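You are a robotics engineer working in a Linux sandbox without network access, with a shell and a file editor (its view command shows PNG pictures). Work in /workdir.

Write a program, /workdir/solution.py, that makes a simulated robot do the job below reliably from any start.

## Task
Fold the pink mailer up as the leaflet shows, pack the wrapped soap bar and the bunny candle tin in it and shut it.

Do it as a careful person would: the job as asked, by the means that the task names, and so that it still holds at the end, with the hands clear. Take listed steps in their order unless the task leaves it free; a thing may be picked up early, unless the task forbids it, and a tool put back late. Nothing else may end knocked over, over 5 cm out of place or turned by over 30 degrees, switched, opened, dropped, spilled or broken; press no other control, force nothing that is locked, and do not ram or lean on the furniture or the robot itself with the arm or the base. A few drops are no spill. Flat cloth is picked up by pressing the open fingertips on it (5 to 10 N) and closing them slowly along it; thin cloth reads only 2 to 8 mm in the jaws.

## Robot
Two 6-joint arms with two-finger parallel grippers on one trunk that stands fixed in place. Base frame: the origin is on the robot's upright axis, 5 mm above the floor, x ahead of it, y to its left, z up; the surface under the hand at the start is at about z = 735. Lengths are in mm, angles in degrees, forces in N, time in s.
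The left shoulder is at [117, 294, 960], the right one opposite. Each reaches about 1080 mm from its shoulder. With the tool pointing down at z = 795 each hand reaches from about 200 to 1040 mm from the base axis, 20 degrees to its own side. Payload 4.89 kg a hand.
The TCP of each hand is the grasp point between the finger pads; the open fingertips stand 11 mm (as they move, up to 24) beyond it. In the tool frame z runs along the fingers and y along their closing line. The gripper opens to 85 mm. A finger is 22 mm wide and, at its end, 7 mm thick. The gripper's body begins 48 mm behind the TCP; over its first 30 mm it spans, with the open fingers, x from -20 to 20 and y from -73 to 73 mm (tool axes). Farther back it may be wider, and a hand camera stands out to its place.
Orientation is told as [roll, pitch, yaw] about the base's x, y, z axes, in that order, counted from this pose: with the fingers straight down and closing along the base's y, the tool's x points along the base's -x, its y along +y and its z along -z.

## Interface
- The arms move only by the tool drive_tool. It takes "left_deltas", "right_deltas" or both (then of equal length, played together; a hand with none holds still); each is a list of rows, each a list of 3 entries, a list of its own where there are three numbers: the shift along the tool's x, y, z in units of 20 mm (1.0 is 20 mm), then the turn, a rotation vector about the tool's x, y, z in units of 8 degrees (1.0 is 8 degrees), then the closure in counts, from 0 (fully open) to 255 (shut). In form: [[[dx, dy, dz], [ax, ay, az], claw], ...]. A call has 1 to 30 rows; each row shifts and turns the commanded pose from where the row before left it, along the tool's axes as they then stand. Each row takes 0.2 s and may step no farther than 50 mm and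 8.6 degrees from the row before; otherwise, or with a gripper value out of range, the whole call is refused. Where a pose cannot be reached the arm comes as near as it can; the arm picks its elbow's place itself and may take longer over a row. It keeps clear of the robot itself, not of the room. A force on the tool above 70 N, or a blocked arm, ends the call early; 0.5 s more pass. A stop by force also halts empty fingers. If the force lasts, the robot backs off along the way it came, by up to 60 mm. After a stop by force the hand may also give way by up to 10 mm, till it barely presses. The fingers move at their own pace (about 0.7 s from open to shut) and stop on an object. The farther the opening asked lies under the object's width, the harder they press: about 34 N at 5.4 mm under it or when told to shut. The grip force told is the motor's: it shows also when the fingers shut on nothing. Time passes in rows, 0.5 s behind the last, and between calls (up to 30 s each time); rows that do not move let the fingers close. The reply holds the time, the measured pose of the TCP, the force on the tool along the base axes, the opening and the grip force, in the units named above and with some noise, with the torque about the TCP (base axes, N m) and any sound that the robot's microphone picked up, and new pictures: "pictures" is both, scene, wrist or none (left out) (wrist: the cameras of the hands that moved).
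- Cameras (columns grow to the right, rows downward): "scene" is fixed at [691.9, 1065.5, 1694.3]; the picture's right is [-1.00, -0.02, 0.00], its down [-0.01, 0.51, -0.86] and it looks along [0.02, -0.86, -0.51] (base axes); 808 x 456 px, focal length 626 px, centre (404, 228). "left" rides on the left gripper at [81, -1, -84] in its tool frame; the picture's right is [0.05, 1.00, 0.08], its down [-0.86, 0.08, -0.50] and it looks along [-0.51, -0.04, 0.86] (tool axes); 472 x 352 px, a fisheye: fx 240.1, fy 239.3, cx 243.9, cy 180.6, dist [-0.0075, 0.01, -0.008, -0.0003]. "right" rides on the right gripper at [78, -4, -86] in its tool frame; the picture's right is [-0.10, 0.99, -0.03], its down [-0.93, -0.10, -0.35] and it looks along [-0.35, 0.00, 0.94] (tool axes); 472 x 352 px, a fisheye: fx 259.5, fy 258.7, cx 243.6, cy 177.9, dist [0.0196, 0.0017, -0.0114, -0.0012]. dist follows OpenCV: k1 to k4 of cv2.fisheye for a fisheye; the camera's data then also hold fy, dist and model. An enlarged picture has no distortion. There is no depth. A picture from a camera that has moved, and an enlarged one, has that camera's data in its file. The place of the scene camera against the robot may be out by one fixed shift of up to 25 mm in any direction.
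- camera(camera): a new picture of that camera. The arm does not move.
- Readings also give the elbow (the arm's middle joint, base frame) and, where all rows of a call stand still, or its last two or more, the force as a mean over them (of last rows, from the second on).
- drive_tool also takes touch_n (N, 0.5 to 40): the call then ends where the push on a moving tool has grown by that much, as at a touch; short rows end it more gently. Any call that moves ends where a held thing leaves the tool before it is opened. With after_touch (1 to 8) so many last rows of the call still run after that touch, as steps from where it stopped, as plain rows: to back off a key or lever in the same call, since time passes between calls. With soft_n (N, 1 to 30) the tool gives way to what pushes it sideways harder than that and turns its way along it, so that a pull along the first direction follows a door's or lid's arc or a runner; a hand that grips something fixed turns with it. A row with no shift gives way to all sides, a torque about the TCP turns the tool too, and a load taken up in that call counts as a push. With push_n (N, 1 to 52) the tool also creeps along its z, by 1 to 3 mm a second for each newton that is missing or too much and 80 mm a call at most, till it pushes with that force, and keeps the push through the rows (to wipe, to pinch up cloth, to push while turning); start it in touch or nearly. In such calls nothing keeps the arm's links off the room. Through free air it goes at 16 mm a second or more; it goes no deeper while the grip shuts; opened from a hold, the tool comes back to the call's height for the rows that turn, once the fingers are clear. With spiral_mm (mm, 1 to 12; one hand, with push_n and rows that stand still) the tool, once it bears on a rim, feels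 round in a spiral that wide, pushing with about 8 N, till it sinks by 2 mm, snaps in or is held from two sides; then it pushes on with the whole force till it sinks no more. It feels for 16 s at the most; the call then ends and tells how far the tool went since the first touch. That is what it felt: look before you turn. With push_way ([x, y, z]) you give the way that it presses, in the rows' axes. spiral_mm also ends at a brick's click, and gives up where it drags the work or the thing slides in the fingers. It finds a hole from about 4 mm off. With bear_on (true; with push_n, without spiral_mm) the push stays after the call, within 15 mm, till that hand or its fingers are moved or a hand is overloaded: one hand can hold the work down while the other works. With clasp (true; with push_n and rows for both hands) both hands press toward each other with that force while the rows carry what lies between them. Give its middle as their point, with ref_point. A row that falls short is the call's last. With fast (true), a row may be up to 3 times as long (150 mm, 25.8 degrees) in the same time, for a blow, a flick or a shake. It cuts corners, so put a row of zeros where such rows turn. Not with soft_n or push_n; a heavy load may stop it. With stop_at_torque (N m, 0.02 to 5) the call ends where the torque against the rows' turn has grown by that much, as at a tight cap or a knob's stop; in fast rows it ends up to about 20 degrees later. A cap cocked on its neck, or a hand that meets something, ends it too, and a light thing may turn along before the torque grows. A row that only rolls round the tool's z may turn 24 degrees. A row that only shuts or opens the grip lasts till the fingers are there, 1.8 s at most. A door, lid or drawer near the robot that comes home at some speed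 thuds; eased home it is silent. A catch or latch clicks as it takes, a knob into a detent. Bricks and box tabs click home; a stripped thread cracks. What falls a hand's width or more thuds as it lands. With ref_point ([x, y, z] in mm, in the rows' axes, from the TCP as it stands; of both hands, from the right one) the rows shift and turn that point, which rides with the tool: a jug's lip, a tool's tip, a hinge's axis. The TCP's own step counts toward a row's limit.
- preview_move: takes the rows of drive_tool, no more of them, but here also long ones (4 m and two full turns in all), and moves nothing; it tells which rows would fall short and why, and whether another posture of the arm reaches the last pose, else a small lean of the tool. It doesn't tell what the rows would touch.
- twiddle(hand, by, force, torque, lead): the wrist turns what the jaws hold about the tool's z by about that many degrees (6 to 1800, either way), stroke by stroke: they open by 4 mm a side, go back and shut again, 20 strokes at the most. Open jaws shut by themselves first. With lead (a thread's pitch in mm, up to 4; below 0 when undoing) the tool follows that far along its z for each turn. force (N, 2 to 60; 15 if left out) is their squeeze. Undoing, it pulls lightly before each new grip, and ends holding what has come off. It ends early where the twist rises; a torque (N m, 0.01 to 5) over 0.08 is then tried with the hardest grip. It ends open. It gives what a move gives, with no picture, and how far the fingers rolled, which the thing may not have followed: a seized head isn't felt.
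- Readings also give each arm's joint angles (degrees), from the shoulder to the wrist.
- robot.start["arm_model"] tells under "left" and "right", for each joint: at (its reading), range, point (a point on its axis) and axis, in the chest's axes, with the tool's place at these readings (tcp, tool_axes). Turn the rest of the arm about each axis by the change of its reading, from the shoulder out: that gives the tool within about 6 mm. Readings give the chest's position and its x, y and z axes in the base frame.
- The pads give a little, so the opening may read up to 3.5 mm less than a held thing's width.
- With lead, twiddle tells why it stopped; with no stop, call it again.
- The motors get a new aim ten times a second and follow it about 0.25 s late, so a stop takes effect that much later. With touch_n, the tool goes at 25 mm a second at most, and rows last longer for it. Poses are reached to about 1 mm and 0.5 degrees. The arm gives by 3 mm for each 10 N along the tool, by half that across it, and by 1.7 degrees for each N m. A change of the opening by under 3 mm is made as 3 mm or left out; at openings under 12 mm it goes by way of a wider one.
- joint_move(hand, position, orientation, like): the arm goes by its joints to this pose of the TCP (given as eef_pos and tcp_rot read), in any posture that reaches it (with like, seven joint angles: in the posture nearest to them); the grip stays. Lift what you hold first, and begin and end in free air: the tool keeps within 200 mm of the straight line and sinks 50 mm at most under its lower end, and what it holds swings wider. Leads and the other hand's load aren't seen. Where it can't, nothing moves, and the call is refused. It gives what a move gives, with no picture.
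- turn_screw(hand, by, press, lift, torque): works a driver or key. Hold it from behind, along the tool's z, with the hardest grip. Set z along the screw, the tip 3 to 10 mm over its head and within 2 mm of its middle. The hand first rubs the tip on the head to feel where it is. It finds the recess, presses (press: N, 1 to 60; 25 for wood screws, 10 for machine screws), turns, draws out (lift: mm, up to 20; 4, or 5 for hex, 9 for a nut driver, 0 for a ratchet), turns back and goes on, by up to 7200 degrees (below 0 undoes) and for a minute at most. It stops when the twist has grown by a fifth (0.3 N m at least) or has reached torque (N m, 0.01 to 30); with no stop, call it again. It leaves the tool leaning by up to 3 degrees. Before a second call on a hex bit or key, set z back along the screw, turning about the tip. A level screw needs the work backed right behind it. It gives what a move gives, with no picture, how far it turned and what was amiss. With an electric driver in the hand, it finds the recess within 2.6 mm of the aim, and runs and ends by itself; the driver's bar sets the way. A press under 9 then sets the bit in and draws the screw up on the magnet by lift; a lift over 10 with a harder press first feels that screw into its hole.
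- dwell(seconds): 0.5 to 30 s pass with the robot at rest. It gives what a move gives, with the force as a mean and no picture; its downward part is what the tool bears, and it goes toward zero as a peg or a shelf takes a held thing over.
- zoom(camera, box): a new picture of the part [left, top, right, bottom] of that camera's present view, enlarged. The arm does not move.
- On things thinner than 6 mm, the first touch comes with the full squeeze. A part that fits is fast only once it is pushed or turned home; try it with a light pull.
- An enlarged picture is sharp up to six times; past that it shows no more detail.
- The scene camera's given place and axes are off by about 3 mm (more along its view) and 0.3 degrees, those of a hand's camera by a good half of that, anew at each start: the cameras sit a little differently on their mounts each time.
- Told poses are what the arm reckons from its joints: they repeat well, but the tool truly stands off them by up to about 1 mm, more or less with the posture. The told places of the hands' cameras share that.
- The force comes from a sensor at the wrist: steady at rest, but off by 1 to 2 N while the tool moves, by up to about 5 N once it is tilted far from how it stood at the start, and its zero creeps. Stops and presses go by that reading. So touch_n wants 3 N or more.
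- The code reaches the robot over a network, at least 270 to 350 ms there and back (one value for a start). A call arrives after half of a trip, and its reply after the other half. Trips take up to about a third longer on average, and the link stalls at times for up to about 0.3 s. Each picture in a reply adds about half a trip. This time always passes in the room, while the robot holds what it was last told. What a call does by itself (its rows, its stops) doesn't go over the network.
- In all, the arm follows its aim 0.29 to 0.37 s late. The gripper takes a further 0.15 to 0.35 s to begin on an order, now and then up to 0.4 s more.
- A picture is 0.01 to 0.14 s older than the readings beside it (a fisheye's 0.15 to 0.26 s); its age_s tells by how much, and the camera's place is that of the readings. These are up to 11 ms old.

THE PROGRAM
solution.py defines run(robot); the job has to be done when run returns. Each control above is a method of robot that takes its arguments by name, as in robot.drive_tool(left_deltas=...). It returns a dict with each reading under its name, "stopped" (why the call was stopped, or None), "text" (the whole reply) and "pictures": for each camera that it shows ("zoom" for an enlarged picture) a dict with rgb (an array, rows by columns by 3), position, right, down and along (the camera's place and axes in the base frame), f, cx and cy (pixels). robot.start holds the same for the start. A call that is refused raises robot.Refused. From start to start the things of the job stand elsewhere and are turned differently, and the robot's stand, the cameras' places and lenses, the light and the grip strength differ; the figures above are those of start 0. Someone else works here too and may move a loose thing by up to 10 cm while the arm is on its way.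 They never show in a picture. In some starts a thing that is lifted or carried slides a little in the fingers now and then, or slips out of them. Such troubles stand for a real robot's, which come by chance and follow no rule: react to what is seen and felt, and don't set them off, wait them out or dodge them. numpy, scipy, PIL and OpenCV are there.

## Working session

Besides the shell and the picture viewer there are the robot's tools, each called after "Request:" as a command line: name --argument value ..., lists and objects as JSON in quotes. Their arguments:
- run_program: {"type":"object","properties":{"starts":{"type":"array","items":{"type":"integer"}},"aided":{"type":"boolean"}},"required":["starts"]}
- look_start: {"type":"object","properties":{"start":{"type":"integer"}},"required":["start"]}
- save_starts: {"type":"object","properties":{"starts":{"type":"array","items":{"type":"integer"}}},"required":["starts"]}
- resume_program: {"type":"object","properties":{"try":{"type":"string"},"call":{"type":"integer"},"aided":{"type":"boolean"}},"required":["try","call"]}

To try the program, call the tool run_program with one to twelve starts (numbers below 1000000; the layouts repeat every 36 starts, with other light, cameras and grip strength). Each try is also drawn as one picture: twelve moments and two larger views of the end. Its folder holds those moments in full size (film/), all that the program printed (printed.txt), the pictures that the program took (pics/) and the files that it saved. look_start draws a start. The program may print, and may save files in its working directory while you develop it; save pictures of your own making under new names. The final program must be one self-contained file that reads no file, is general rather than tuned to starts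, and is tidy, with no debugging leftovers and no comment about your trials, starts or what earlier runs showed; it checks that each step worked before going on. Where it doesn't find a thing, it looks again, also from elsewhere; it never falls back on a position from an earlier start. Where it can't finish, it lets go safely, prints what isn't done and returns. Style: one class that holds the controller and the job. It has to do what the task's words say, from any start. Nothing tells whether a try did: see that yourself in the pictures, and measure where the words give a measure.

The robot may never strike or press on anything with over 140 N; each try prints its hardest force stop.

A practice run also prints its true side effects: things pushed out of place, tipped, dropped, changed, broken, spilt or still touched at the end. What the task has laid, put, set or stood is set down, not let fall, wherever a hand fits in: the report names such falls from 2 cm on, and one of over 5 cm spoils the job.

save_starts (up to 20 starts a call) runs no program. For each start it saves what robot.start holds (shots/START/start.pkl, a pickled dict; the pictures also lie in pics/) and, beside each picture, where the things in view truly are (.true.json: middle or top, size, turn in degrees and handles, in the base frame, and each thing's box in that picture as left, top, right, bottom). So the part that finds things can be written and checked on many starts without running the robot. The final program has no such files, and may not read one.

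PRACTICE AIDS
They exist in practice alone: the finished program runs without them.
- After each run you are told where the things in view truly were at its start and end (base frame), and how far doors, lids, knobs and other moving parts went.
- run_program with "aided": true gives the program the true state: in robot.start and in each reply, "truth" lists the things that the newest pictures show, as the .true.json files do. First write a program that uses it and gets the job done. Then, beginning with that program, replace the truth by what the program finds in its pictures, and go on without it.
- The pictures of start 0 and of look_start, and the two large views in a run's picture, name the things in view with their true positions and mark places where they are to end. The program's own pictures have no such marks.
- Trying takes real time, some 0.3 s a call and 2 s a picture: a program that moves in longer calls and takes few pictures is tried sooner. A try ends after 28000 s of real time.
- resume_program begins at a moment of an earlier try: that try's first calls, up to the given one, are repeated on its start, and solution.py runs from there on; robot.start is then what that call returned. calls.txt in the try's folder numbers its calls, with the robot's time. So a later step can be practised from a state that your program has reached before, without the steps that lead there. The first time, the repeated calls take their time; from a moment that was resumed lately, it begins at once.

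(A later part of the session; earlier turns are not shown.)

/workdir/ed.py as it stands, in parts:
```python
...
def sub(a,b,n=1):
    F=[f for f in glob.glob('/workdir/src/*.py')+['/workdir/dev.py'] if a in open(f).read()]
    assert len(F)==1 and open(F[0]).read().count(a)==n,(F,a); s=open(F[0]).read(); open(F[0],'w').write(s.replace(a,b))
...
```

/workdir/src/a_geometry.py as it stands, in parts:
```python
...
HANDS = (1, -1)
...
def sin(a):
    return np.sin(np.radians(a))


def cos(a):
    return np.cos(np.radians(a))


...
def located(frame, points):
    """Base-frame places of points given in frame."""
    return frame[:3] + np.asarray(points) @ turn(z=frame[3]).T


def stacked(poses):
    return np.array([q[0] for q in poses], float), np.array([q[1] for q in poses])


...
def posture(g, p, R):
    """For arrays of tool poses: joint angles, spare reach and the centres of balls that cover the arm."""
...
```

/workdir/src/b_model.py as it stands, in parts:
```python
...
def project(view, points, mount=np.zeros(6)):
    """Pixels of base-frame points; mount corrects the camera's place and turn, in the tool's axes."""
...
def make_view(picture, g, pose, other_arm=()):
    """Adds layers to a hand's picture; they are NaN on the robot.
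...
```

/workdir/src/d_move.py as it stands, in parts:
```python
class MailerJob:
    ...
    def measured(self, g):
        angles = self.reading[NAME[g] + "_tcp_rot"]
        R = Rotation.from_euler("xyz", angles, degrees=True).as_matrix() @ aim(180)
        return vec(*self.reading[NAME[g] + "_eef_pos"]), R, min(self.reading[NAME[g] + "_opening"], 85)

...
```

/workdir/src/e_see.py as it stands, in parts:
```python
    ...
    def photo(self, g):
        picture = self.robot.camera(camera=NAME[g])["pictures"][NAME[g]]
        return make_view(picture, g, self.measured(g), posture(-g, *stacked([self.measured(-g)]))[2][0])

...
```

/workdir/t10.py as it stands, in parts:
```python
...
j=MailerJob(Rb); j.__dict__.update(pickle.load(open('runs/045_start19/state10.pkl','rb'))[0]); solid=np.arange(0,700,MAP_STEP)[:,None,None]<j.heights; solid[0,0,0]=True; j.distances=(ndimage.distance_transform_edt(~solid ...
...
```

```bash
cd /workdir && cat vw.py lay.py t5.py && cat src/b_model.py
```

```text
# vw.py out run:call ... : pictures with the truth outline (green) and paleness
import pickle,glob,sys,os
exec(''.join(open(f).read() for f in sorted(glob.glob('/workdir/src/[a-f]*.py'))))
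np.set_printoptions(precision=1,suppress=True,linewidth=200)
TN={'front':'front wall','back':'back wall','lid':'lid','tuck':'tuck flap'}
for g in HANDS: TN.update({(k,g):NAME[g]+' '+v for k,v in {'front ear':'front ear','back ear':'back ear','outer':'outer wall','rim':'wall top','inner':'inner wall','wing':'lid wing'}.items()})
class Rb: start=pickle.load(open('/workdir/shots/4/start.pkl','rb'))
def lv(a):
    r,n=a.split(':'); r=r.replace('_','_start') if 'start' not in r else r
    pic,me,other,st,T=pickle.load(open(f'/workdir/runs/{r}/view{int(n):03d}.pkl','rb')); g=pic['hand']
    j=MailerJob(Rb); j.__dict__.update(st); j.me=me
    v=make_view(pic,g,me,posture(-g,*stacked([other]))[2][0])
    if 'pink mailer' in T:
        m=T['pink mailer']; j.tf=vec(*m['centre'][:2],m['foot_top_z'][0],m['yaw']); j.tfolds={k:T['pink mailer '+n]['now'] for k,n in TN.items() if 'pink mailer '+n in T}
    j.T=T; return j,v
def draw(j,v):
    im=cv2.resize(v['rgb'][:,:,::-1]//np.where(np.isnan(v['pale']),2,1)[...,None].astype(np.uint8),None,fx=1.5,fy=1.5,interpolation=cv2.INTER_CUBIC)
    m=silhouette(j.frame,j.folds,lambda q:1.5*project(v,q,j.mount[v['hand']])+.25,im.shape); im[(cv2.dilate(m,np.ones((3,3)))>m)&(np.indices(m.shape).sum(0)%2==0)]=(0,255,0); return im
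def sheet(ims,cols=2,f='/workdir/v/a.png'):
    ims=ims+[ims[0]*0]*(-len(ims)%cols); cv2.imwrite(f,np.vstack([np.hstack(ims[i:i+cols]) for i in range(0,len(ims),cols)]))
if __name__=='__main__': sheet([draw(*lv(a)) for a in sys.argv[1:]])
exec(open('vw.py').read().split("if __name__")[0])
ims=[]
for a in sys.argv[1:]:
    j,v=lv(a)
    g=lambda x:cv2.cvtColor(np.clip(np.nan_to_num(x)*170+45,0,255).astype(np.uint8),cv2.COLOR_GRAY2BGR)
    ims+=[x[:,90:390] for x in (cv2.resize(draw(j,v),(472,352),interpolation=cv2.INTER_AREA),g(v['pale']),g(v['card']),g(v['cut']*2))]
sheet(ims,4)
# t5.py run... : replay look() on the saved views, against the truth
exec(open('/workdir/vw.py').read().split("if __name__")[0])
from multiprocessing import Pool
import time
def short(n): return n[0]+n[-1] if isinstance(n,str) else 'lr'[n[1]>0]+''.join(w[0] for w in n[0].split())
def groups(r):
    N=sorted(int(f[-7:-4]) for f in glob.glob(f'/workdir/runs/{r.replace("_","_start")}/view*.pkl')); G=[]
    for n in N:
        if n<12: continue
        if G and G[-1][-1]==n-1: G[-1].append(n)
        else: G.append([n])
    return G
def one(a):
    r,G,prev=a; cv2.setNumThreads(1)
    JV=[lv(f'{r}:{n}') for n in G]; j=JV[-1][0]; V=[v for _,v in JV]
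    if len(G)==1 and norm(j.local(j.me[0],V[0]['hand'])-LOOKOUT[0])>30 and 'tuck' in j.folds: return None,None
    old=lv(f'{r}:{prev}')[0].folds if prev else j.folds
    moved=[n for n in j.folds if abs(j.folds[n]-old.get(n,0))>30 and n[0] not in('rim','inner') and not(n=='tuck' and j.folds[n]>80)]
    for n in j.folds:
        if n not in moved and old.get(n)==j.folds[n] and n in j.tfolds: j.folds[n]=j.tfolds[n]+np.random.randn()*2
    j.springy&={"front","back"} if "front" in j.springy else {"lid"}
    if "front" in j.folds and "front" not in j.springy: j.folds["front"]=90
    j.frame=j.frame+vec(*eval(os.environ.get('D','0,0,0,0')))
    it=iter(V); j.photo=lambda g:next(it); Q=[]; f=j.fit
    j.fit=lambda *a,**k:(Q.append(f(*a,**k)),Q[-1])[1]; t=time.process_time()
    try: j.look(G,*moved); e=''
    except RuntimeError as x: e='LOST'
    d=j.local(j.tf[:3])
    return f'{r}:{G[0]} n{len(G)} q{Q[-1]:.2f}{"*"*(len(Q)>2)} e{d[0]:.1f},{d[1]:.1f},{wrap(j.tf[3]-j.frame[3]):.1f} {e} '+' '.join('%s%s:%.0f/%.0f'%('>'*(n in moved),short(n),j.folds[n],j.tfolds.get(n,999)) for n in j.folds if n in moved or abs(j.folds[n]-j.tfolds.get(n,999))>5),[draw(j,v)[:,150:570] for v in V]
if __name__=='__main__':
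    A=[]
    for r in sys.argv[1:]:
        r,*only=r.split(':'); G=groups(r); A+=[(r,g,G[i-1][0] if i else 0) for i,g in enumerate(G) if not only or str(g[0]) in only]
    ims=[]
    with Pool(os.cpu_count()) as P:
        for s,im in P.imap(one,A):
            if s: print(s); ims+=im
    if len(ims)<9: sheet(ims,min(4,len(ims)))
# ---------------------------------------------------------------- the mailer

CARD = 2.8
HALF_WIDTH, HALF_DEPTH, WALL, LID = 93.2, 51.5, 63.0, 99.5
BLANK_MIDDLE = vec(0, 50, 0)
ITEMS = {"tin": (52, 52, 18, 0.8), "soap": (81, 51, 21, 0.93)}  # length, width, height, share of that box filled
MAP_MIDDLE, MAP_HALF, MAP_STEP = (700, 0), (600, 1000), 10


def make_panels():
    """name: (parent, point on the hinge, hinge axis, outline in the flat blank)."""
    def whole(half):
        return np.array(half + [(-x, y) for x, y in half[::-1]], float)

    panels = {
        "base": (None, None, None, whole([(93.2, -51.5), (93.2, 51.5)])),
        "front": ("base", (0, -51.5), (-1, 0), whole([(5, -105), (10.5, -114.3), (90.6, -114.3), (90.6, -51.5)])),
        "back": ("base", (0, 51.5), (1, 0), whole([(90.6, 51.5), (90.6, 114.5)])),
        "lid": ("back", (0, 114.5), (1, 0), whole([(82.6, 114.5), (82.6, 214)])),
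        "tuck": ("lid", (0, 214), (1, 0),
                 whole([(77.5, 214), (77.5, 249), (75.8, 257.2), (71, 264.4), (64, 269.1), (55.5, 270.8)]))}
    ear = np.array([(89.9, 54.8), (133.5, 54.8), (137.4, 58.7), (137.4, 96.5), (112.5, 111), (89.9, 112.5)])
    for g in HANDS:
        for name, parent, hinge, outline in (
                ("front ear", "front", 89.9, ear * (1, -1)),
                ("back ear", "back", 89.9, ear),
                ("outer", "base", 93.2, [(93.2, -53), (156.3, -53), (156.3, 53), (93.2, 53)]),
                ("rim", ("outer", g), 156.3, [(156.3, -48.8), (163.2, -48.5), (163.2, 48.5), (156.3, 48.8)]),
                ("inner", ("rim", g), 163.2, [(163.2, -48.5), (224, -45.7), (224, -9.5), (227, -8), (227, 8),
                                              (224, 9.5), (224, 45.7), (163.2, 48.5)]),
                ("wing", "lid", 82, [(82, 117.3), (91, 118.3), (100, 122), (109, 128), (118, 136), (127, 147),
                                     (136, 159.3), (136, 188.5), (82, 207.7)])):
            panels[name, g] = (parent, (g * hinge, 0), (0, -g), np.array(outline) * (g, 1))
    return panels


PANELS = make_panels()


def make_edge_samples():
    """Points along both faces' outlines: their panel's index, their place and the outline's direction."""
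    samples = []
    for index, (_, _, _, outline) in enumerate(PANELS.values()):
        for a, b in zip(outline, np.roll(outline, -1, 0)):
            n = int(norm(b - a) / 6)
            samples += [(index, *(a + (b - a) * (i + 0.5) / n), z, *((b - a) / norm(b - a)), 0)
                        for i in range(n) for z in (-CARD / 2, CARD / 2)]
    samples = np.array(samples)
    return samples[:, 0].astype(int), samples[:, 1:4], samples[:, 4:]


EDGE_PANEL, EDGE_POINT, EDGE_WAY = make_edge_samples()


def panel_frames(frame, folds):
    """name: (rotation, shift) that take a flat panel to its place, for these fold angles."""
    frames = {"base": (turn(z=frame[3]), frame[:3] + UP * CARD / 2)}
    for name, (parent, hinge, axis, _) in PANELS.items():
        if parent:
            R, t = frames[parent]
            Q, h = turn(*(vec(*axis) * folds.get(name, 0))), vec(*hinge, 0)
            frames[name] = (R @ Q, t + R @ (h - Q @ h))
    return frames


def folded(frame, folds, panel, points):
    """Places of points of the flat blank that lie on the panels with these indices."""
    R, t = (np.array(part)[panel] for part in zip(*panel_frames(frame, folds).values()))
    return np.einsum("nij,nj->ni", R, points) + t


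def silhouette(frame, folds, to_pixels, shape):
    """Mask of the mailer in a picture of this shape."""
    mask = np.zeros(shape[:2], np.uint8)
    for name, (R, t) in panel_frames(frame, folds).items():
        corners = PANELS[name][3]
        steps = np.linspace(0, 1, 4, endpoint=False)[:, None]
        ring = (corners[:, None] + steps * (np.roll(corners, -1, 0) - corners)[:, None]).reshape(-1, 2)
        for z in np.linspace(-CARD / 2, CARD / 2, 4):
            pixels = to_pixels(ring @ R[:, :2].T + t + z * R[:, 2])
            cv2.fillPoly(mask, [np.round(pixels * 16).astype(np.int32)], 1, shift=4)
    return mask


# ---------------------------------------------------------------- pictures

def project(view, points, mount=np.zeros(6)):
    """Pixels of base-frame points; mount corrects the camera's place and turn, in the tool's axes."""
    axes = turn(*view["tool"] @ mount[3:]) @ np.column_stack([view["right"], view["down"], view["along"]])
    x, y, z = np.moveaxis((points - view["position"] - view["tool"] @ mount[:3]) @ axes, -1, 0)
    if view.get("model") == "fisheye":
        r = np.hypot(x, y) + 1e-9
        angle = np.minimum(np.arctan2(r, z), 1.4)
        scale = angle * np.polyval([*view["dist"][::-1], 1], angle ** 2) / r
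    else:
        scale = 1 / np.maximum(z, 1)
    return np.stack([view["cx"] + view["f"] * scale * x,
                     view["cy"] + view.get("fy", view["f"]) * scale * y], -1)


def sample(image, pixels):
    """Values of a float image at an array (rows, columns, 2) of pixels; NaN outside it."""
    return cv2.remap(image, pixels.astype(np.float32), None, cv2.INTER_LINEAR, borderValue=(np.nan,) * 4)


def make_view(picture, g, pose, other_arm=()):
    """Adds layers to a hand's picture; they are NaN on the robot.

    colour: log colours. red: their red less their green. pale: 0 on wood, 1 on white things and on lit card.
    card: like pale, and 1 on card in the shade too. cut: high on the card's thin white edges.
    """
    rgb = cv2.GaussianBlur(picture["rgb"].astype(np.float32), (0, 0), 0.7)
    black = (rgb[..., 0] < 0.33 * np.percentile(rgb[..., 0], 70)) & (rgb[..., 0] < 1.5 * rgb[..., 1] + 8)
    hidden = ndimage.binary_opening(black, np.ones((4, 4))).astype(np.uint8)
    p, R, opening = pose
    view = dict(picture, hand=g, tool=R)
    for side in (-1, 1):
        finger = np.array([(x, side * (opening / 2 + y), tip_length(opening) - z)
                           for x in (-12, 12) for y, z in ((-1, -1), (9, -1), (14, 7), (32, 50), (-1, 50))])
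        cv2.fillConvexPoly(hidden, cv2.convexHull(project(view, p + finger @ R.T).astype(np.int32)), 1)
    for ball, radius in zip(other_arm, BALL_RADII):
        sight = ball - view["position"]
        if sight @ view["along"] > 0.3 * norm(sight):
            cv2.circle(hidden, project(view, ball).astype(int).tolist(), int(view["f"] * radius / norm(sight)), 1, -1)
    colour = np.log(rgb + 6)
    colour[ndimage.binary_dilation(hidden, iterations=4)] = np.nan
    red, yellow = colour[..., 0] - colour[..., 1], colour[..., 1] - colour[..., 2]
    card = min(np.nanpercentile(yellow, 2), 0.08)
    wood = np.median(np.append(yellow[yellow > card + 0.13], card + 0.25))
    pale = ((wood - yellow) / (wood - card)).astype(np.float32)
    bright = colour[..., 1] > np.median(np.append(colour[pale < 0.3, 1], 5)) - 0.35
    reddest_wood = np.percentile(np.append(red[(pale < 0.3) & bright], 0.3), 90)
    shaded = ((red - 0.96 * reddest_wood - 0.68 * yellow + 0.3 * wood + 0.095) / 0.15).astype(np.float32)
    return dict(view, colour=colour, red=red, pale=pale, card=np.maximum(pale, np.minimum(shaded, 1)),
                cut=np.clip(5 * ndimage.black_tophat(np.nan_to_num(red), 9) - 0.15, 0, 0.6))


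def plane_grid(middle, half, step):
    """Level grid of points round middle: rows go along y and columns along x."""
    x, y = np.meshgrid(*(np.arange(-h, h + 0.1, step) for h in np.broadcast_to(half, 2)))
    return np.asarray(middle, float) + np.dstack([x, y, 0 * x])


def mean_of_known(layers, fill):
    """Mean over the first axis of what is not NaN."""
    count = np.isfinite(layers).sum(0)
    return np.where(count, np.nansum(layers, 0) / np.maximum(count, 1), fill).astype(np.float32)


def match_edges(view, mount, frame, folds, reach):
    """Pairs the mailer's predicted outline with the card's edge in the picture, up to reach mm away.

    Returns the indices of the edge samples that found a partner, the partners' pixels, the outward
    normals scaled to mm a pixel, and how many samples should have been in sight.
    """
    points = folded(frame, folds, EDGE_PANEL, EDGE_POINT)
    pixels = project(view, points, mount)
    way = project(view, folded(frame, folds, EDGE_PANEL, EDGE_POINT + EDGE_WAY), mount) - pixels
    normal = way[:, ::-1] * (1, -1) / (norm(way)[:, None] + 1e-9)
    mask = silhouette(frame, folds, lambda q: 4 * project(view, q, mount), 4 * np.array(view["pale"].shape))
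    cover = sample(mask.astype(np.float32), 4 * (pixels[:, None] + vec(-4, -0.5, 0.5, 4)[:, None] * normal[:, None]))
    ahead = (cover[:, 2] + cover[:, 3] < 0.5) & (cover[:, 0] > 0.5)
    behind = (cover[:, 0] + cover[:, 1] < 0.5) & (cover[:, 3] > 0.5)
    normal[behind] *= -1
    index = np.flatnonzero(ahead | behind)
    if not len(index):
        return index, pixels[:0], normal[:0], 0
    pixels, normal = pixels[index], normal[index]
    scale = norm(points[index] - view["position"]) / view["f"]
    along = np.arange(-40, 40.1, 0.5)
    profile = sample(view["card"], pixels[:, None] + along[:, None] * normal[:, None])
    kernel = np.r_[np.ones(7), 0, -np.ones(7)] / 7
    step = ndimage.correlate1d(np.clip(profile, -0.1, 1.1), kernel, axis=1)
    in_sight = np.isfinite(step[:, len(along) // 2])
    away = np.abs(along) * scale[:, None] / (reach + 1.5 * scale[:, None])
    step = np.nan_to_num(step) * (away < 1) * (1 - 0.3 * away)
    best = np.clip(step.argmax(1), 8, len(along) - 9)
    found = in_sight & (step.max(1) > 0.25)
    near = np.take_along_axis(profile, best[:, None] + np.arange(-8, 9), 1)
    inside, outside = near[:, :4].mean(1, keepdims=True), near[:, -4:].mean(1, keepdims=True)
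    share = np.clip((near[:, 4:-4] - outside) / np.maximum(inside - outside, 0.1), 0.15, 0.85)
    offset = along[best] + (share - 0.5).sum(1) * 0.5 / 0.7
    found &= np.isfinite(offset)
    partners = pixels + offset[:, None] * normal
    return index[found], partners[found], (normal * scale[:, None])[found], in_sight.sum()


def standing_out(colours, window):
    """How much whiter than the table round it each cell of a grid of log colours is."""
    white = colours @ vec(-1, 1, 0.6)
    known = np.isfinite(white)
    if not known.any():
        return white
    nearest = ndimage.distance_transform_edt(~known, return_distances=False, return_indices=True)
    level = np.median(white[known])
    coded = np.clip((white[tuple(nearest)] - level) * 100 + 128, 0, 255).astype(np.uint8)
    return white - level - (cv2.medianBlur(coded, window) - 128.0) / 100


def white_blobs(white, grid):
    """Compact white patches of a level grid, as (middle, yaw, length, width, share of that box filled, contrast)."""
    step = grid[0, 1, 0] - grid[0, 0, 0]
    smooth = cv2.GaussianBlur(white, (0, 0), 12 / step)
    closed = ndimage.grey_closing(white, size=2 * round(4 / step) + 1)
    peaks = (smooth == ndimage.maximum_filter(smooth, round(70 / step))) & (smooth > 0.08)
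    blobs = []
    for peak in map(tuple, np.argwhere(peaks)):
        labels = ndimage.label(ndimage.binary_fill_holes(closed > 0.62 * smooth[peak]))[0]
        cells = grid[labels == labels[peak]][:, :2]
        if labels[peak] and 800 < len(cells) * step ** 2 < 8000:
            middle, (a, b), yaw = cv2.minAreaRect(cells.astype(np.float32))
            a, b = a + step / 2, b + step / 2
            filled = len(cells) * step ** 2 / (a * b)
            blobs.append((vec(*middle), yaw + 90 * (b > a), max(a, b), min(a, b), filled, smooth[peak]))
    return blobs
```

```bash
cd /workdir && export OMP_NUM_THREADS=1 OPENBLAS_NUM_THREADS=1; ./L 14 2 'scan|fit|==' | head -40; ./L 21 2 'scan|fit|==' | head -30; ls runs/046_start14/view* runs/046_start21/view* | sed 's/.*view//' | tr '\n' ' '
```

```text
## /workdir/runs/046_start14
== 2 move the mailer to a free spot #0 call 24 t59 cpu4 [799.4 41.1 737.2 157. ]
 fit#46 n1 q0.96 | P@[1.6 2.2 1.8] y-0.0 t0 fw=91 lfe=-24 rfe=-24
 scan ft 18
 scan rfe 18
 scan lfe 21
 fit#55 n2 q0.80 ft:43 | P@[-1. -1.8 1.8] y0.4 t0 fw=90 lfe=-24 rfe=-24
== 3 measure the mailer's place #0 call 55 t164 cpu19 [488. 11.4 737.2 -77.4]
 fit#70 n6 q0.83 ft:52 | P@[-0.1 -1.1 1.8] y0.4 t0 fw=90 lfe=-24 rfe=-24 [0. 0.9 2.1 -0.2 -0.1 0.1] [2. 0.9 -2.2 0.1 -0.1 -0.2]
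== 4 curl the tuck flap #0 call 70 t202 cpu20 [487.1 12.2 737.2 -77.4]
 scan ft 15
 fit#75 n1 q0.75 ft:18 | P@[-0. -0.5 1.8] y0.3 t0 fw=90 lfe=-24 rfe=-24
 scan ft 18
 scan tk 33
 fit#83 n1 q0.76 ft:21 | P@[-0.1 -0.5 1.8] y0.5 t0 fw=90 lfe=-24 rfe=-24
== 5 fold the back wall up #0 call 83 t236 cpu21 [486.5 12. 737.2 -77.5]
 scan bk 91.82527332814996
 scan ft 9
 scan rbe -24
 scan lbe -24
 fit#102 n2 q0.80 bk:92 ft:37 | P@[-0.4 -0.4 1.8] y-0.1 t0 lbe=-24 lfe=-24 rbe=-24 rfe=-24 tf=36
== 6 fold the right ears in #0 call 102 t299 cpu24 [486.5 11.7 737.2 -77.9]
 scan bk 91.69525539015152
 scan ft 15
 fit#107 n1 q0.67 bk:92 ft:30 | P@[-0.1 0.4 1.8] y-0.5 t0 bw=91 fw=89 lbe=-24 lfe=-24 rfe=-24 tf=36
 scan bk 85.67734475164573
 scan ft 12
 scan rbe 90
 scan rfe 132
 fit#121 n2 q0.68 bk:86 ft:12 | P@[-0.9 -1.4 1.8] y0.4 t0 lbe=-24 lfe=-24 rbe=88 rfe=94 tf=36
 scan bk 85.63764919751294
 scan ft 9
 scan rbe 90
 scan rfe 132
 fit#124 n2 q0.70 bk:86 ft:12 | P@[-0.8 -1.7 1.8] y0.4 t0 lbe=-24 lfe=-24 rbe=88 rfe=94 tf=36
== 6 fold the right ears in #1 call 124 t356 cpu29 [490.9 13.7 737.2 -76.4]
 scan bk 85.99190049453013
 scan ft 18
 fit#129 n1 q0.67 bk:86 ft:20 | P@[-0.3 -2.3 1.8] y0.5 t0 bw=85 fw=81 lbe=-24 lfe=-24 rfe=94 tf=36
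 scan bk 82.4287675403666
## /workdir/runs/046_start21
== 2 move the mailer to a free spot #0 call 25 t60 cpu4 [805.7 -180.7 748.4 25.5]
 fit#27 n1 q0.93 | P@[1.4 4.6 2.6] y0.3 t0 fw=89 lfe=-15 rfe=-15
 scan ft 18
 scan rfe 18
 scan lfe 18
 fit#36 n2 q0.76 ft:29 | P@[-0.1 -2.9 2.6] y-0.3 t0 fw=89 lfe=-15 rfe=-15
== 3 measure the mailer's place #0 call 36 t95 cpu7 [475.8 -61.8 748.4 -83.7]
 fit#51 n6 q0.82 ft:41 | P@[-0.4 0.5 2.6] y-0.4 t0 fw=89 lfe=-15 rfe=-15 [0.9 2.7 -3. -0. -0.1 -0.2] [-2. -3.1 3. 0.1 0.1 -0.1]
== 4 curl the tuck flap #0 call 51 t133 cpu8 [472.5 -62.5 748.4 -83.6]
 scan ft 15
 fit#56 n1 q0.74 ft:17 | P@[0.4 0.5 1.6] y-0.4 t0 fw=89 lfe=-15 rfe=-15
 scan ft 18
 scan tk 39
 fit#64 n1 q0.77 ft:20 | P@[0.3 0. 1.6] y0.1 t0 fw=89 lfe=-15 rfe=-15
== 5 fold the back wall up #0 call 64 t166 cpu9 [472. -61.8 748.4 -84.1]
 scan bk 90
 scan ft 15
 scan rbe 0
 scan lbe -18
 fit#83 n2 q0.62 bk:90 ft:22 | P@[-0.2 0.8 1.6] y0.2 t0 lbe=-20 lfe=-15 rbe=-20 rfe=-15 tf=36
== 6 fold the right ears in #0 call 83 t230 cpu11 [467.2 -62.2 748.4 -85.2]
 scan bk 89.80593151752915
 scan ft 18
 fit#88 n1 q0.54 bk:90 ft:22 | P@[7.2 2.7 2.6] y-0.5 t0 bw=90 fw=77 lbe=-20 lfe=-15 rfe=-15 tf=36
 scan bk 63
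 scan ft -1.876943183492564
 fit#88 n1 q0.08 bk:37 ft:-9 | P@[47.1 -13.3 2.6] y-87.0 t0 bw=90 fw=77 lbe=-20 lfe=-15 rfe=-15 tf=36
 scan bk 90
 scan ft 12
001.pkl 002.pkl 004.pkl 005.pkl 007.pkl 008.pkl 014.pkl 023.pkl 027.pkl 037.pkl 046.pkl 054.pkl 055.pkl 058.pkl 060.pkl 062.pkl 065.pkl 067.pkl 069.pkl 075.pkl 083.pkl 101.pkl 102.pkl 107.pkl 120.pkl 121.pkl 123.pkl 124.pkl 129.pkl 142.pkl 143.pkl 145.pkl 146.pkl 151.pkl 164.pkl 165.pkl 001.pkl 002.pkl 004.pkl 005.pkl 007.pkl 008.pkl 015.pkl 024.pkl 027.pkl 035.pkl 036.pkl 039.pkl 041.pkl 043.pkl 046.pkl 048.pkl 050.pkl 056.pkl 064.pkl 082.pkl 083.pkl 088.pkl 092.pkl 093.pkl 098.pkl 102.pkl 103.pkl 108.pkl 
```

```bash
cd /workdir && python3 lay.py 046_14:54 046_21:35 046_21:88
```

```text
(no output)
```

View /workdir/v/a.png

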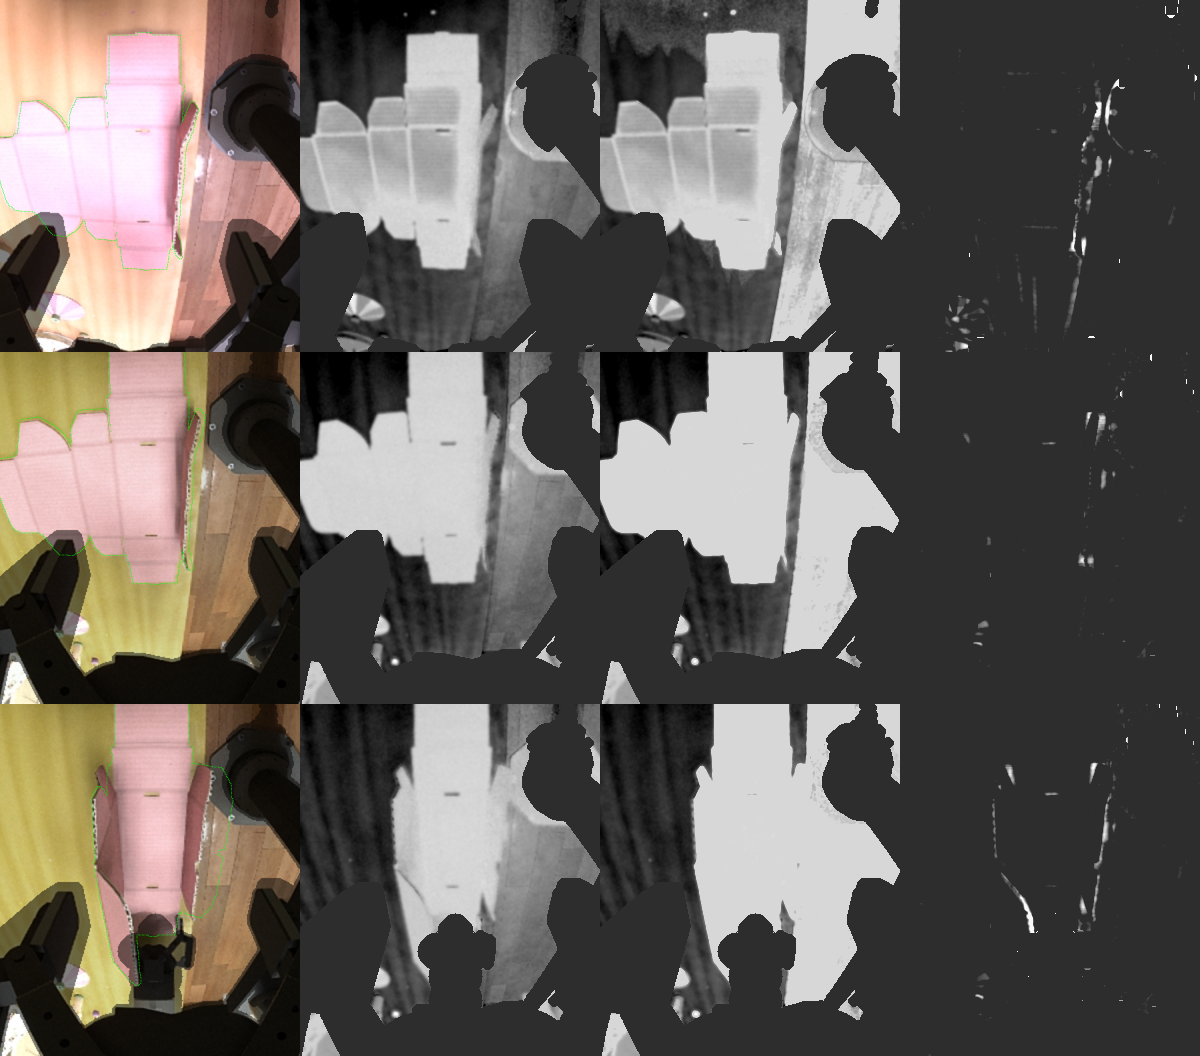

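```bash
cd /workdir && cat ed.py && cat src/d_move.py
```

```text
import glob
def sub(a,b,n=1):
    F=[f for f in glob.glob('/workdir/src/*.py')+['/workdir/dev.py'] if a in open(f).read()]
    assert len(F)==1 and open(F[0]).read().count(a)==n,(F,a); s=open(F[0]).read(); open(F[0],'w').write(s.replace(a,b))
def redef(name,b):
    """replace the def of that name (in src) by text b"""
    import re
    for f in glob.glob('/workdir/src/*.py'):
        s=open(f).read(); m=re.search(r'^( *)def %s\(.*\n(?:\n*\1 .*\n)*'%name,s,re.M)
        if m: open(f,'w').write(s[:m.start()]+(b.strip('\n')+'\n'+s[m.end():] if b else s[m.end():].lstrip('\n'))); return
    assert 0,name
class MailerJob:
    """The controller and the job."""

    def __init__(self, robot):
        self.robot = robot
        self.reading = robot.start
        self.pose = {g: self.measured(g) for g in HANDS}
        self.clicks = self.attempt = 0
        self.load = {}
        self.mount = {g: np.zeros(6) for g in HANDS}
        self.frame = vec(700, 0, 740, 0)
        self.folds = {}
        self.springy = set()
        self.items = {}
        self.packed = []
        self.table = self.heights = self.distances = None
        self.spot = self.lid_hand = self.occupied = self.free_side = None

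    # ------------------------------------------------------------ moving

    def measured(self, g):
        angles = self.reading[NAME[g] + "_tcp_rot"]
        R = Rotation.from_euler("xyz", angles, degrees=True).as_matrix() @ aim(180)
        return vec(*self.reading[NAME[g] + "_eef_pos"]), R, min(self.reading[NAME[g] + "_opening"], 85)

    def force(self, g):
        return vec(*self.reading[NAME[g] + "_contact_force"])

    def commanded(self, g):
        """A hand's commanded pose, reckoned from its readings: the arm gives under load."""
        p, R, _ = self.measured(g)
        felt = self.force(g)
        return p - 0.35 * felt * (norm(felt) > 6), R, self.pose[g][2]

    def local(self, point, g=1):
        """A base-frame point in the mailer's frame, mirrored for the left hand."""
        return (point - self.frame[:3]) @ turn(z=self.frame[3]) * vec(g, 1, 1)

    def fingertip(self, g, edge=0):
        p, R, _ = self.measured(g)
        return self.local(p + R @ vec(11 * edge, 0, 24), g)

    def load_lost(self):
        return any(self.measured(g)[2] < width - min(4.5, 0.6 * width) for g, width in self.load.items())

    def play(self, ways, rest=0, **options):
        """Drives the hands through poses that are a row apart, then rests; tells whether a touch ended it."""
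        count = max(map(len, ways.values())) + rest
        ways = {g: (way + way[-1:] * count)[:count] for g, way in ways.items()}
        done = 0
        while done < count:
            deltas = {}
            for g, way in ways.items():
                rows = deltas[NAME[g] + "_deltas"] = []
                for goal in way[done:done + 30]:
                    p, R, _ = self.pose[g]
                    rows.append([((goal[0] - p) @ R / 20).tolist(), (turn_between(R, goal[1]) / 8).tolist(),
                                 int(np.clip(round(255 - 3 * goal[2]), 0, 255))])
                    self.pose[g] = goal
            try:
                self.reading = self.robot.drive_tool(**deltas, **options)
                stop = self.reading["stopped"] or ("out of reach" in self.reading["text"] and "out of reach")
                self.clicks += "click" in self.reading["text"]
            except self.robot.Refused as refusal:
                stop = f"refused: {refusal}"
            if not stop and not self.load_lost():
                done += 30
                continue
            # After any stop both hands go on from their measured poses.
            pressing_on = {g: [pose] for g, pose in self.pose.items()
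                           if g not in ways and norm(pose[0] - self.measured(g)[0]) > 3}
            self.pose = {g: self.commanded(g) for g in HANDS}
            if self.load_lost():
                self.load = {}
                raise RuntimeError("the load has slipped out of the jaws")
            if "held thing" not in stop and "changed by" not in stop:
                raise RuntimeError(f"a move was stopped ({stop})")
            if pressing_on:
                self.play(pressing_on)
            if "changed by" in stop:
                return True
            done = min(done + int(re.search(r"row (\d+)|$", stop)[1] or 30), count - 1)
        return False

    def drive(self, g, *goals, step=40, **options):
        """Moves a hand through base-frame poses, at most step mm a row."""
        return self.play({g: sweep(g, self.pose[g], goals, step)}, **options)

    def move(self, g, *goals, **options):
        """Moves a hand through poses of the mailer's frame, mirrored for the left hand."""
        return self.drive(g, *(placed(self.frame, goal, g) for goal in goals), **options)

    def grip(self, g, opening):
        """Sets the jaws and returns the opening that they reach."""
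        self.drive(g, opened(self.pose[g], opening), rest=3)
        return self.measured(g)[2]

    def rise(self, g, height):
        """Lifts a hand straight up, till its TCP is this high above the table."""
        lack = self.frame[2] + height - self.pose[g][0][2]
        if lack > 1:
            self.drive(g, shifted(self.pose[g], z=lack), step=25)

    def travel(self, goals):
        """Takes both hands through free air, together or in turn, whichever keeps them farther apart."""
        ways = {g: [self.pose[g]] + sweep(g, self.pose[g], [goals.get(g, self.pose[g])]) for g in HANDS}
        balls = {g: posture(g, *stacked(ways[g]))[2] for g in HANDS}
        rows = np.arange(len(ways[1]) + len(ways[-1]))

        def gap(waits):
            return min(60, arm_gap(*(balls[g][np.clip(rows - waits[g], 0, len(ways[g]) - 1)] for g in HANDS)).min())

        waits = max(({1: 0, -1: 0}, {1: len(ways[-1]), -1: 0}, {1: 0, -1: len(ways[1])}), key=gap)
        self.play({g: ways[g][:1] * waits[g] + ways[g][1:] for g in HANDS}, rest=3)
        for g in HANDS:
            if norm(self.pose[g][0] - self.measured(g)[0]) > 1.2:
                self.pose[g] = opened(self.measured(g), self.pose[g][2])

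    def gather(self, pose):
        """Takes both hands to a pose of the mailer's frame and its mirror image."""
        self.travel({g: placed(self.frame, pose, g) for g in HANDS})

    def hold(self, g, pose, force=45):
        """Brings a hand down on a base-frame pose and leaves it pressing there."""
        if norm(self.pose[g][0] - pose[0]) > 70:
            self.drive(g, backed(pose, 70))
        if self.drive(g, shifted(pose, z=12), step=5, touch_n=8):
            raise RuntimeError("the holding hand met something on its way")
        self.drive(g, shifted(pose, z=-0.3 * force), step=4)
        for _ in range(3):
            felt = self.force(g)
            if abs(felt[2] - force) < 4:
                return
            self.drive(g, shifted(self.pose[g], *0.35 * felt[:2], 0.45 * (felt[2] - force)), step=6)
        if self.force(g)[2] < force / 2:
            raise RuntimeError("the holding hand found nothing to press on")

    def lower(self, g, depth):
        """Lowers a hand gently by at most depth, till it bears on something; returns how far it went."""
        top = self.pose[g]
        self.drive(g, shifted(top, z=-depth), step=5, touch_n=6)
        return top[0][2] - self.measured(g)[0][2]

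    def release(self, g, by):
        self.grip(g, self.load.pop(g) + by)

    def withdraw(self):
        """Sets down what is carried and takes the hands clear, the one that holds the mailer down last."""
        for g in list(self.load):
            self.lower(g, self.fingertip(g)[2] - 4)
            self.release(g, 16)
        for g in sorted(HANDS, key=lambda hand: self.force(hand)[2]):
            if 5 < self.measured(g)[2] < 24:
                self.grip(g, 26)
            if self.fingertip(g)[2] < 170:
                eased = shifted(opened(self.measured(g), self.pose[g][2]), z=4)
                self.drive(g, eased, backed(eased, 90), step=20)
            self.rise(g, 270)

    # ------------------------------------------------------------ planning

    def room(self, g, p, R):
        """Room to spare in each of these poses, against the arm's limits and all that stands round it."""
        joints, reach, balls = posture(g, p, R)
        heights = balls[..., 2] - self.frame[2]
        gaps = np.minimum(self.on_table(balls)[..., 1], self.clearance(balls)) - BALL_RADII
        from_trunk = (balls[:, :-5, 0] - BALL_RADII[:-5]).min(1) - TRUNK_FRONT
        from_stops = np.minimum(joints - JOINT_RANGE[:, 0], JOINT_RANGE[:, 1] - joints).min(1)
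        from_table = (heights - BALL_RADII)[:, 1:].min(1)
        return np.min([gaps[:, 1:].min(1), 3 * from_table, reach - 5, from_trunk, 7 * from_stops], 0), balls

    def room_along(self, g, way):
        """Least room on a way of poses; none if the last joint would have to pass its stop."""
        rolls = posture(g, *stacked(way))[0][:, 5]
        return self.room(g, *stacked(way))[0].min() - 1000 * (np.abs(np.diff(rolls)).max() > 180)

    def clearance(self, points):
        """Distance of points from the mapped things."""
        cells = (points - vec(*np.subtract(MAP_MIDDLE, MAP_HALF), self.frame[2])) / MAP_STEP
        return ndimage.map_coordinates(self.distances, np.moveaxis(cells, -1, 0)[::-1], order=1, mode="nearest")

    def parking(self, g, way):
        """Pose for a hand that keeps it clear of the other hand's way."""
        spots = [(vec(x, -g * y, self.frame[2] + 330), aim(180), self.pose[g][2])
                 for x in (340, 420, 500) for y in range(0, 750, 50)]
        room, balls = self.room(g, *stacked(spots))
        gap = arm_gap(balls[:, None], posture(-g, *stacked(way))[2]).min(1)
        detour = norm(stacked(spots)[0] - self.pose[g][0])
        return spots[np.argmax(np.minimum(np.minimum(2 * room, gap), 90) - detour / 50)]

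    def plan_spot(self):
        """Chooses where to fold, so that both hands have room, and which hand does the lid."""
        plans = []
        for depth, left, skew in product(range(85, 330, 20), range(470, 660, 20), (0, 0.5, 1)):
            spot = vec(*located(self.table, (depth, left, 0)), skew * self.table[3] - 90)
            corners = located(spot, [(240 * g, -HALF_DEPTH, 0) for g in HANDS])
            room = min(self.clearance(located(spot, FLOOR_NEEDED)).min(), self.on_table(corners).min() - 5,
                       *(self.room(g, *placed(spot, EVERY_HAND, g))[0].min() for g in HANDS))
            crowding = 8 * len(self.items_on(located(spot, FLOOR_NEEDED)))
            for g in HANDS:
                least = min(room, self.room(g, *placed(spot, LID_HAND, g))[0].min(), 35)
                plans.append((least - crowding - abs(spot[0] - 560) / 40 - abs(spot[1]) / 80, g, *spot))
        _, self.lid_hand, *spot = max(plans)
        self.spot = vec(*spot)
        return max(plans)[0]

    def items_on(self, floor):
        """The items that lie on or near these points of the table."""
        return [name for name, place in self.items.items()
                if norm(floor[:, :2] - place[:2]).min() < 0.58 * ITEMS[name][0] + 14]

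    def plan_front_wall(self):
        """Room, lifting hand, X and camera azimuth of its finger, and the other hand's holding pose."""
        leans = np.array(list(product((25, 35, 43, 50), range(-15, 200, 15), range(0, 360, 30))))
        holds = stacked([pressing(0, 90, CARD, aim(way + spin, lean * cos(way), lean * sin(way)))
                         for lean, way, spin in leans])
        plans = []
        for g, x, camera in product(HANDS, (-60, -24, 24, 60), (-90, 90)):
            way = [placed(self.frame, tip_at((x, y, z), aim(camera)))
                   for y, z in ((-135, 190), (-135, 0), (-62, 55), (-10, 28))]
            p, R = placed(self.frame, shifted(holds, x))
            room, balls = self.room(-g, p, R)
            room = np.minimum(room, self.room(-g, p + 120 * UP, R)[0])
            room = np.minimum(room, arm_gap(balls[:, None], posture(g, *stacked(way))[2]).min(1))
            room = np.minimum(room, min(self.room_along(g, way), 30))
            merit = room - np.abs(leans[:, 0] - 33) / 3 - 3 * np.abs(sin(leans[:, 2])) - abs(x) / 12 - camera / 40
            i = merit.argmax()
            plans.append((merit[i], room[i], g, x, camera, (p[i], R[i], 0)))
        return max(plans, key=lambda plan: plan[0])[1:]

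    def plan_carry(self):
        """Room, hand, way and swept floor for taking the blank by its front wall to the folding spot."""
        here, there = self.blank_middle(), located(self.spot, BLANK_MIDDLE)
        there[2] = here[2]
        short = wrap(self.spot[3] - self.frame[3])
        plans = []
        for swing, detour in product((short, short - 360 * np.sign(short)), (0, 60, 130)):
            frames = []
            for k in np.linspace(0, 1, int(abs(swing) / 12) + 8):
                yaw = self.frame[3] + swing * np.interp(k, (detour / 700, 1 - detour / 900), (0, 1))
                middle = here + k * (there - here) - vec(detour * abs(sin(180 * k)) ** 0.7, 0, 0)
                frames.append(vec(*middle - turn(z=yaw) @ BLANK_MIDDLE, yaw))
            outline = np.array([located(frame, EDGE_POINT) for frame in frames])
            free = self.clearance(outline).min(1)
            free = min(30, free.min() + 30 - min(30, free[0], free[-1]), outline[..., 0].min() - TRUNK_FRONT)
            swept = outline[:, ::4].reshape(-1, 3)
            free -= 6 * len(self.items_on(swept))
            for g, camera, lean in product(HANDS, (0, 180), (0, -20, 20)):
                down, up = front_pinch(camera, lean), front_pinch(camera, lean, 19, 36)
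                way = [placed(frames[0], down), *(placed(frame, up) for frame in frames), placed(frames[-1], down)]
                room = min(self.room_along(g, [shifted(way[0], z=150), *way]), 30)
                plans.append((room + free - abs(lean) / 4 - abs(swing) / 20 - detour / 40, room, g, way, swept))
        return max(plans, key=lambda plan: plan[0])[1:]

    def plan_lookout(self, g, place, then, tried):
        """Pose that shows an item steeply, from none of the tried places, with little turn to the next pose."""
        poses = [(place[:3] + 20 * UP - 115 * R[:, 2], R, 85)
                 for R in (aim(*a) for a in product(range(0, 360, 20), range(-36, 25, 12), range(-36, 37, 12)))]
        p, R = stacked(poses)
        room = np.minimum(self.room(g, p, R)[0], self.room(g, p + 130 * UP, R)[0])
        eye = p + R @ vec(80, 0, -85)
        sameness = sum(np.maximum(0, 100 - norm(eye - other)) for other in tried)
        roll = np.abs(posture(g, p, R)[0][:, 5] - posture(g, *stacked([then]))[0][0, 5])
        return poses[np.argmax(np.minimum(room, 30) - norm(eye[:, :2] - place[:2]) / 5 - roll / 10 - sameness / 2)]

    def plan_transfer(self, name, grips, goals, hands=HANDS):
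        """Room, hand, grip and way (over an item, round it, up and along) for taking it to one of these frames."""
        place = self.items[name]
        mailer = folded(self.frame, self.folds, EDGE_PANEL[::8], EDGE_POINT[::8])
        mailer = mailer[mailer[:, 2] > self.frame[2] + 15]
        yaws = range(0, 360, 30) if name == "tin" else place[3] + vec(-90, 90)
        k = np.linspace(0, 1, 16)
        best = (-np.inf,)
        for (lean, tip, skew), yaw, g in product(grips, yaws, hands):
            grip, start = item_grip(name, lean, tip), vec(*place[:3], yaw + skew)
            down = [placed(start, shifted(grip, z=120)), placed(start, grip)]
            most = min(self.room_along(g, down), 25)
            for goal, bow, pace, long in product(goals, (0, 0.25, -0.25, 0.5, -0.5), (1, 2, -2), (0, 1)):
                shift, swing = goal[:3] - start[:3], wrap(goal[3] - start[3])
                swing -= 360 * np.sign(swing) * long
                cost = (abs(tip) + abs(skew) / 1.5 + abs(lean - grips[0][0]) / 6
                        + abs(swing) / 25 + norm(shift) / 50 + 6 * abs(bow))
                if most - cost <= best[0]:
                    continue
                path = start[:3] + 36 * UP + np.outer(k, shift) + bow * np.outer(sin(180 * k), np.cross(UP, shift))
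                turned = start[3] + swing * np.clip(abs(pace) * k - (pace < 0), 0, 1)
                way = down + [placed(vec(*point, angle), grip) for point, angle in zip(path, turned)]
                balls = posture(g, *stacked(way))[2]
                room = min(most, self.room_along(g, way), self.clearance(path + 10 * UP).min() - 25,
                           (norm(balls[:, :, None] - mailer).min(-1) - BALL_RADII).min() - 8,
                           norm(path[:, None] - mailer).min() - 50)
                best = max(best, (room - cost, room, g, grip, way), key=lambda plan: plan[0])
        return best[1:]

    def free_places(self, name, floor):
        """Frames near the folding spot where an item would be off this floor and clear of everything else."""
        radius = 0.58 * ITEMS[name][0]
        points = located(self.spot, plane_grid((0, 120, 0), (480, 240), 30).reshape(-1, 3))
        gaps = [self.clearance(points) - 40, self.on_table(points)[:, 0] - 40, self.on_table(points)[:, 1] - 130,
                norm(points[:, None] - floor).min(1) - 30, points[:, 0] - 340]
        gaps += [norm(points - place[:3]) - 100 for other, place in self.items.items() if other != name]
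        cost = (norm(points - self.items[name][:3]) + norm(points - self.spot[:3])
                - 30 * np.minimum(np.min(gaps, 0) - radius, 0))
        return [vec(*point, self.spot[3] + yaw) for point in points[np.argsort(cost)[:5]] for yaw in range(0, 360, 60)]
```

```bash
cd /workdir && export OMP_NUM_THREADS=1 OPENBLAS_NUM_THREADS=1; cat > e1.py <<'EOF'
from ed import *
sub('''        return make_view(picture, g, self.measured(g), posture(-g, *stacked([self.measured(-g)]))[2][0])''',
'''        return make_view(picture, g, self.measured(g), posture(-g, *stacked([self.measured(-g)]))[2][0], self.table)''')
sub('def make_view(picture, g, pose, other_arm=()):','def make_view(picture, g, pose, other_arm, table):')
sub('''    card: like pale, and 1 on card in the shade too. cut: high on the card's thin white edges.
''','''    card: like pale, but 1 on card in the shade too, and NaN on the room's floor in front of the table.
    cut: high on the card's thin white edges.
''')
sub('''    card = min(np.nanpercentile(yellow, 2), 0.08)
    wood = np.median(np.append(yellow[yellow > card + 0.13], card + 0.25))
    pale = ((wood - yellow) / (wood - card)).astype(np.float32)
''','''    white = min(np.nanpercentile(yellow, 2), 0.08)
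    wood = np.median(np.append(yellow[yellow > white + 0.13], white + 0.25))
    pale = ((wood - yellow) / (wood - white)).astype(np.float32)
''')
sub('''    return dict(view, colour=colour, red=red, pale=pale, card=np.maximum(pale, np.minimum(shaded, 1)),
''','''    card = np.maximum(pale, np.minimum(shaded, 1))
    if table is not None:
        ring = [(min(5, 1500 * cos(a)), 500 + 1500 * sin(a), 0) for a in range(0, 360, 2)]
        cv2.fillPoly(card, [project(view, located(table, ring)).astype(np.int32)], np.nan)
    return dict(view, colour=colour, red=red, pale=pale, card=card,
''')
EOF
python3 e1.py; sed -i 's/posture(-g,\*stacked(\[other\]))\[2\]\[0\])/posture(-g,*stacked([other]))[2][0],j.table)/' vw.py; python3 lay.py 046_14:54 046_21:35 046_21:88; cp v/a.png v/b.png
cat > t11.py <<'EOF'
# replay with the front wall set to a given error
src=open('/workdir/t5.py').read()
src=src.replace('''    j.frame=j.frame+vec''','''    if "front" in j.springy:
        j.folds["front"]=89; moved=[m for m in moved if m!="front"]
        for g in HANDS: j.folds["front ear",g]=j.tfolds.get(("front ear",g),0)
    j.frame=j.frame+vec''')
exec(src)
EOF
python3 t11.py 046_14 046_21
```

```text
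046_14:14 n1 q0.98 e1.3,-0.1,-0.0  
046_14:23 n1 q0.98 e0.8,1.5,-0.0  >ft:90/91 rfe:-18/-46 lfe:-18/-24
046_14:27 n1 q1.00 e-0.3,1.5,0.1  
046_14:37 n1 q0.83 e-1.6,1.8,-0.2  
046_14:46 n1 q0.99 e1.3,2.0,-0.1  
046_14:54 n2 q0.92 e-1.1,-1.7,0.4  
046_14:58 n1 q0.91 e-1.0,1.3,0.2  >rfe:-24/-24 >lfe:-21/-24
046_14:60 n1 q1.00 e-2.5,-1.2,0.4  
046_14:62 n1 q0.95 e0.4,-4.1,0.3  
046_14:65 n1 q0.99 e1.1,-1.5,0.6  
046_14:67 n1 q1.00 e0.2,-2.2,0.6  
046_14:69 n1 q0.99 e-1.4,-0.5,0.6  
046_14:75 n1 q0.91 e-0.0,-0.5,0.2  
046_14:83 n1 q0.87 e-0.4,-0.4,0.5  >tk:36/76
046_14:101 n2 q0.94 e-0.4,-0.5,-0.2  >bk:92/91
046_14:107 n1 q0.88 e-0.3,0.4,-0.5  
046_14:120 n2 q0.91 e-0.9,-1.4,0.4  >rfe:94/94 >rbe:90/88
046_14:123 n2 q0.93 e-0.7,-1.7,0.4  >rfe:96/94 tk:41/36
046_14:129 n1 q0.88 e-0.4,-2.2,0.4  
046_14:142 n2 q0.94 e-0.5,-0.9,0.4  >rfe:96/94
046_14:145 n2 q0.97 e-0.5,-1.0,0.4  >rfe:96/94
046_14:151 n1 q0.87 e-0.3,-1.3,0.5  
046_14:164 n2 q0.96 e-0.7,-1.3,0.4  >rfe:96/94 rbe:88/94
046_21:15 n1 q0.99 e-2.7,1.3,0.6  
046_21:24 n1 q0.99 e-2.1,1.7,0.5  >ft:105/89 lfe:-18/-34
046_21:27 n1 q0.97 e1.7,4.6,0.4  
046_21:35 n2 q0.97 e0.1,-3.0,-0.3  
046_21:39 n1 q0.93 e-0.5,3.8,-0.3  >rfe:-15/-15 >lfe:-15/-15
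046_21:41 n1 q1.00 e-3.1,0.9,-0.2  
046_21:43 n1 q1.00 e-1.1,-2.7,-0.1  
046_21:46 n1 q0.94 e0.1,4.7,-0.3  ft:78/89
046_21:48 n1 q0.99 e3.3,0.9,-0.4  
046_21:50 n1 q0.96 e-0.5,-3.6,-0.3  
046_21:56 n1 q0.97 e0.6,0.4,-0.3  
046_21:64 n1 q0.97 e0.3,-0.0,0.1  >tk:39/76
046_21:82 n2 q0.88 e-0.2,0.8,0.2  >bk:90/90
046_21:88 n1 q0.78 e5.5,1.3,-0.1  rbe:0/-20
046_21:92 n2 q0.94 e-1.2,1.3,0.1  
046_21:98 n1 q0.82 e0.9,1.4,-0.1  
046_21:102 n2 q0.96 e-1.3,0.3,0.1  
046_21:108 n1 q0.75 e2.0,0.8,-0.1  
```

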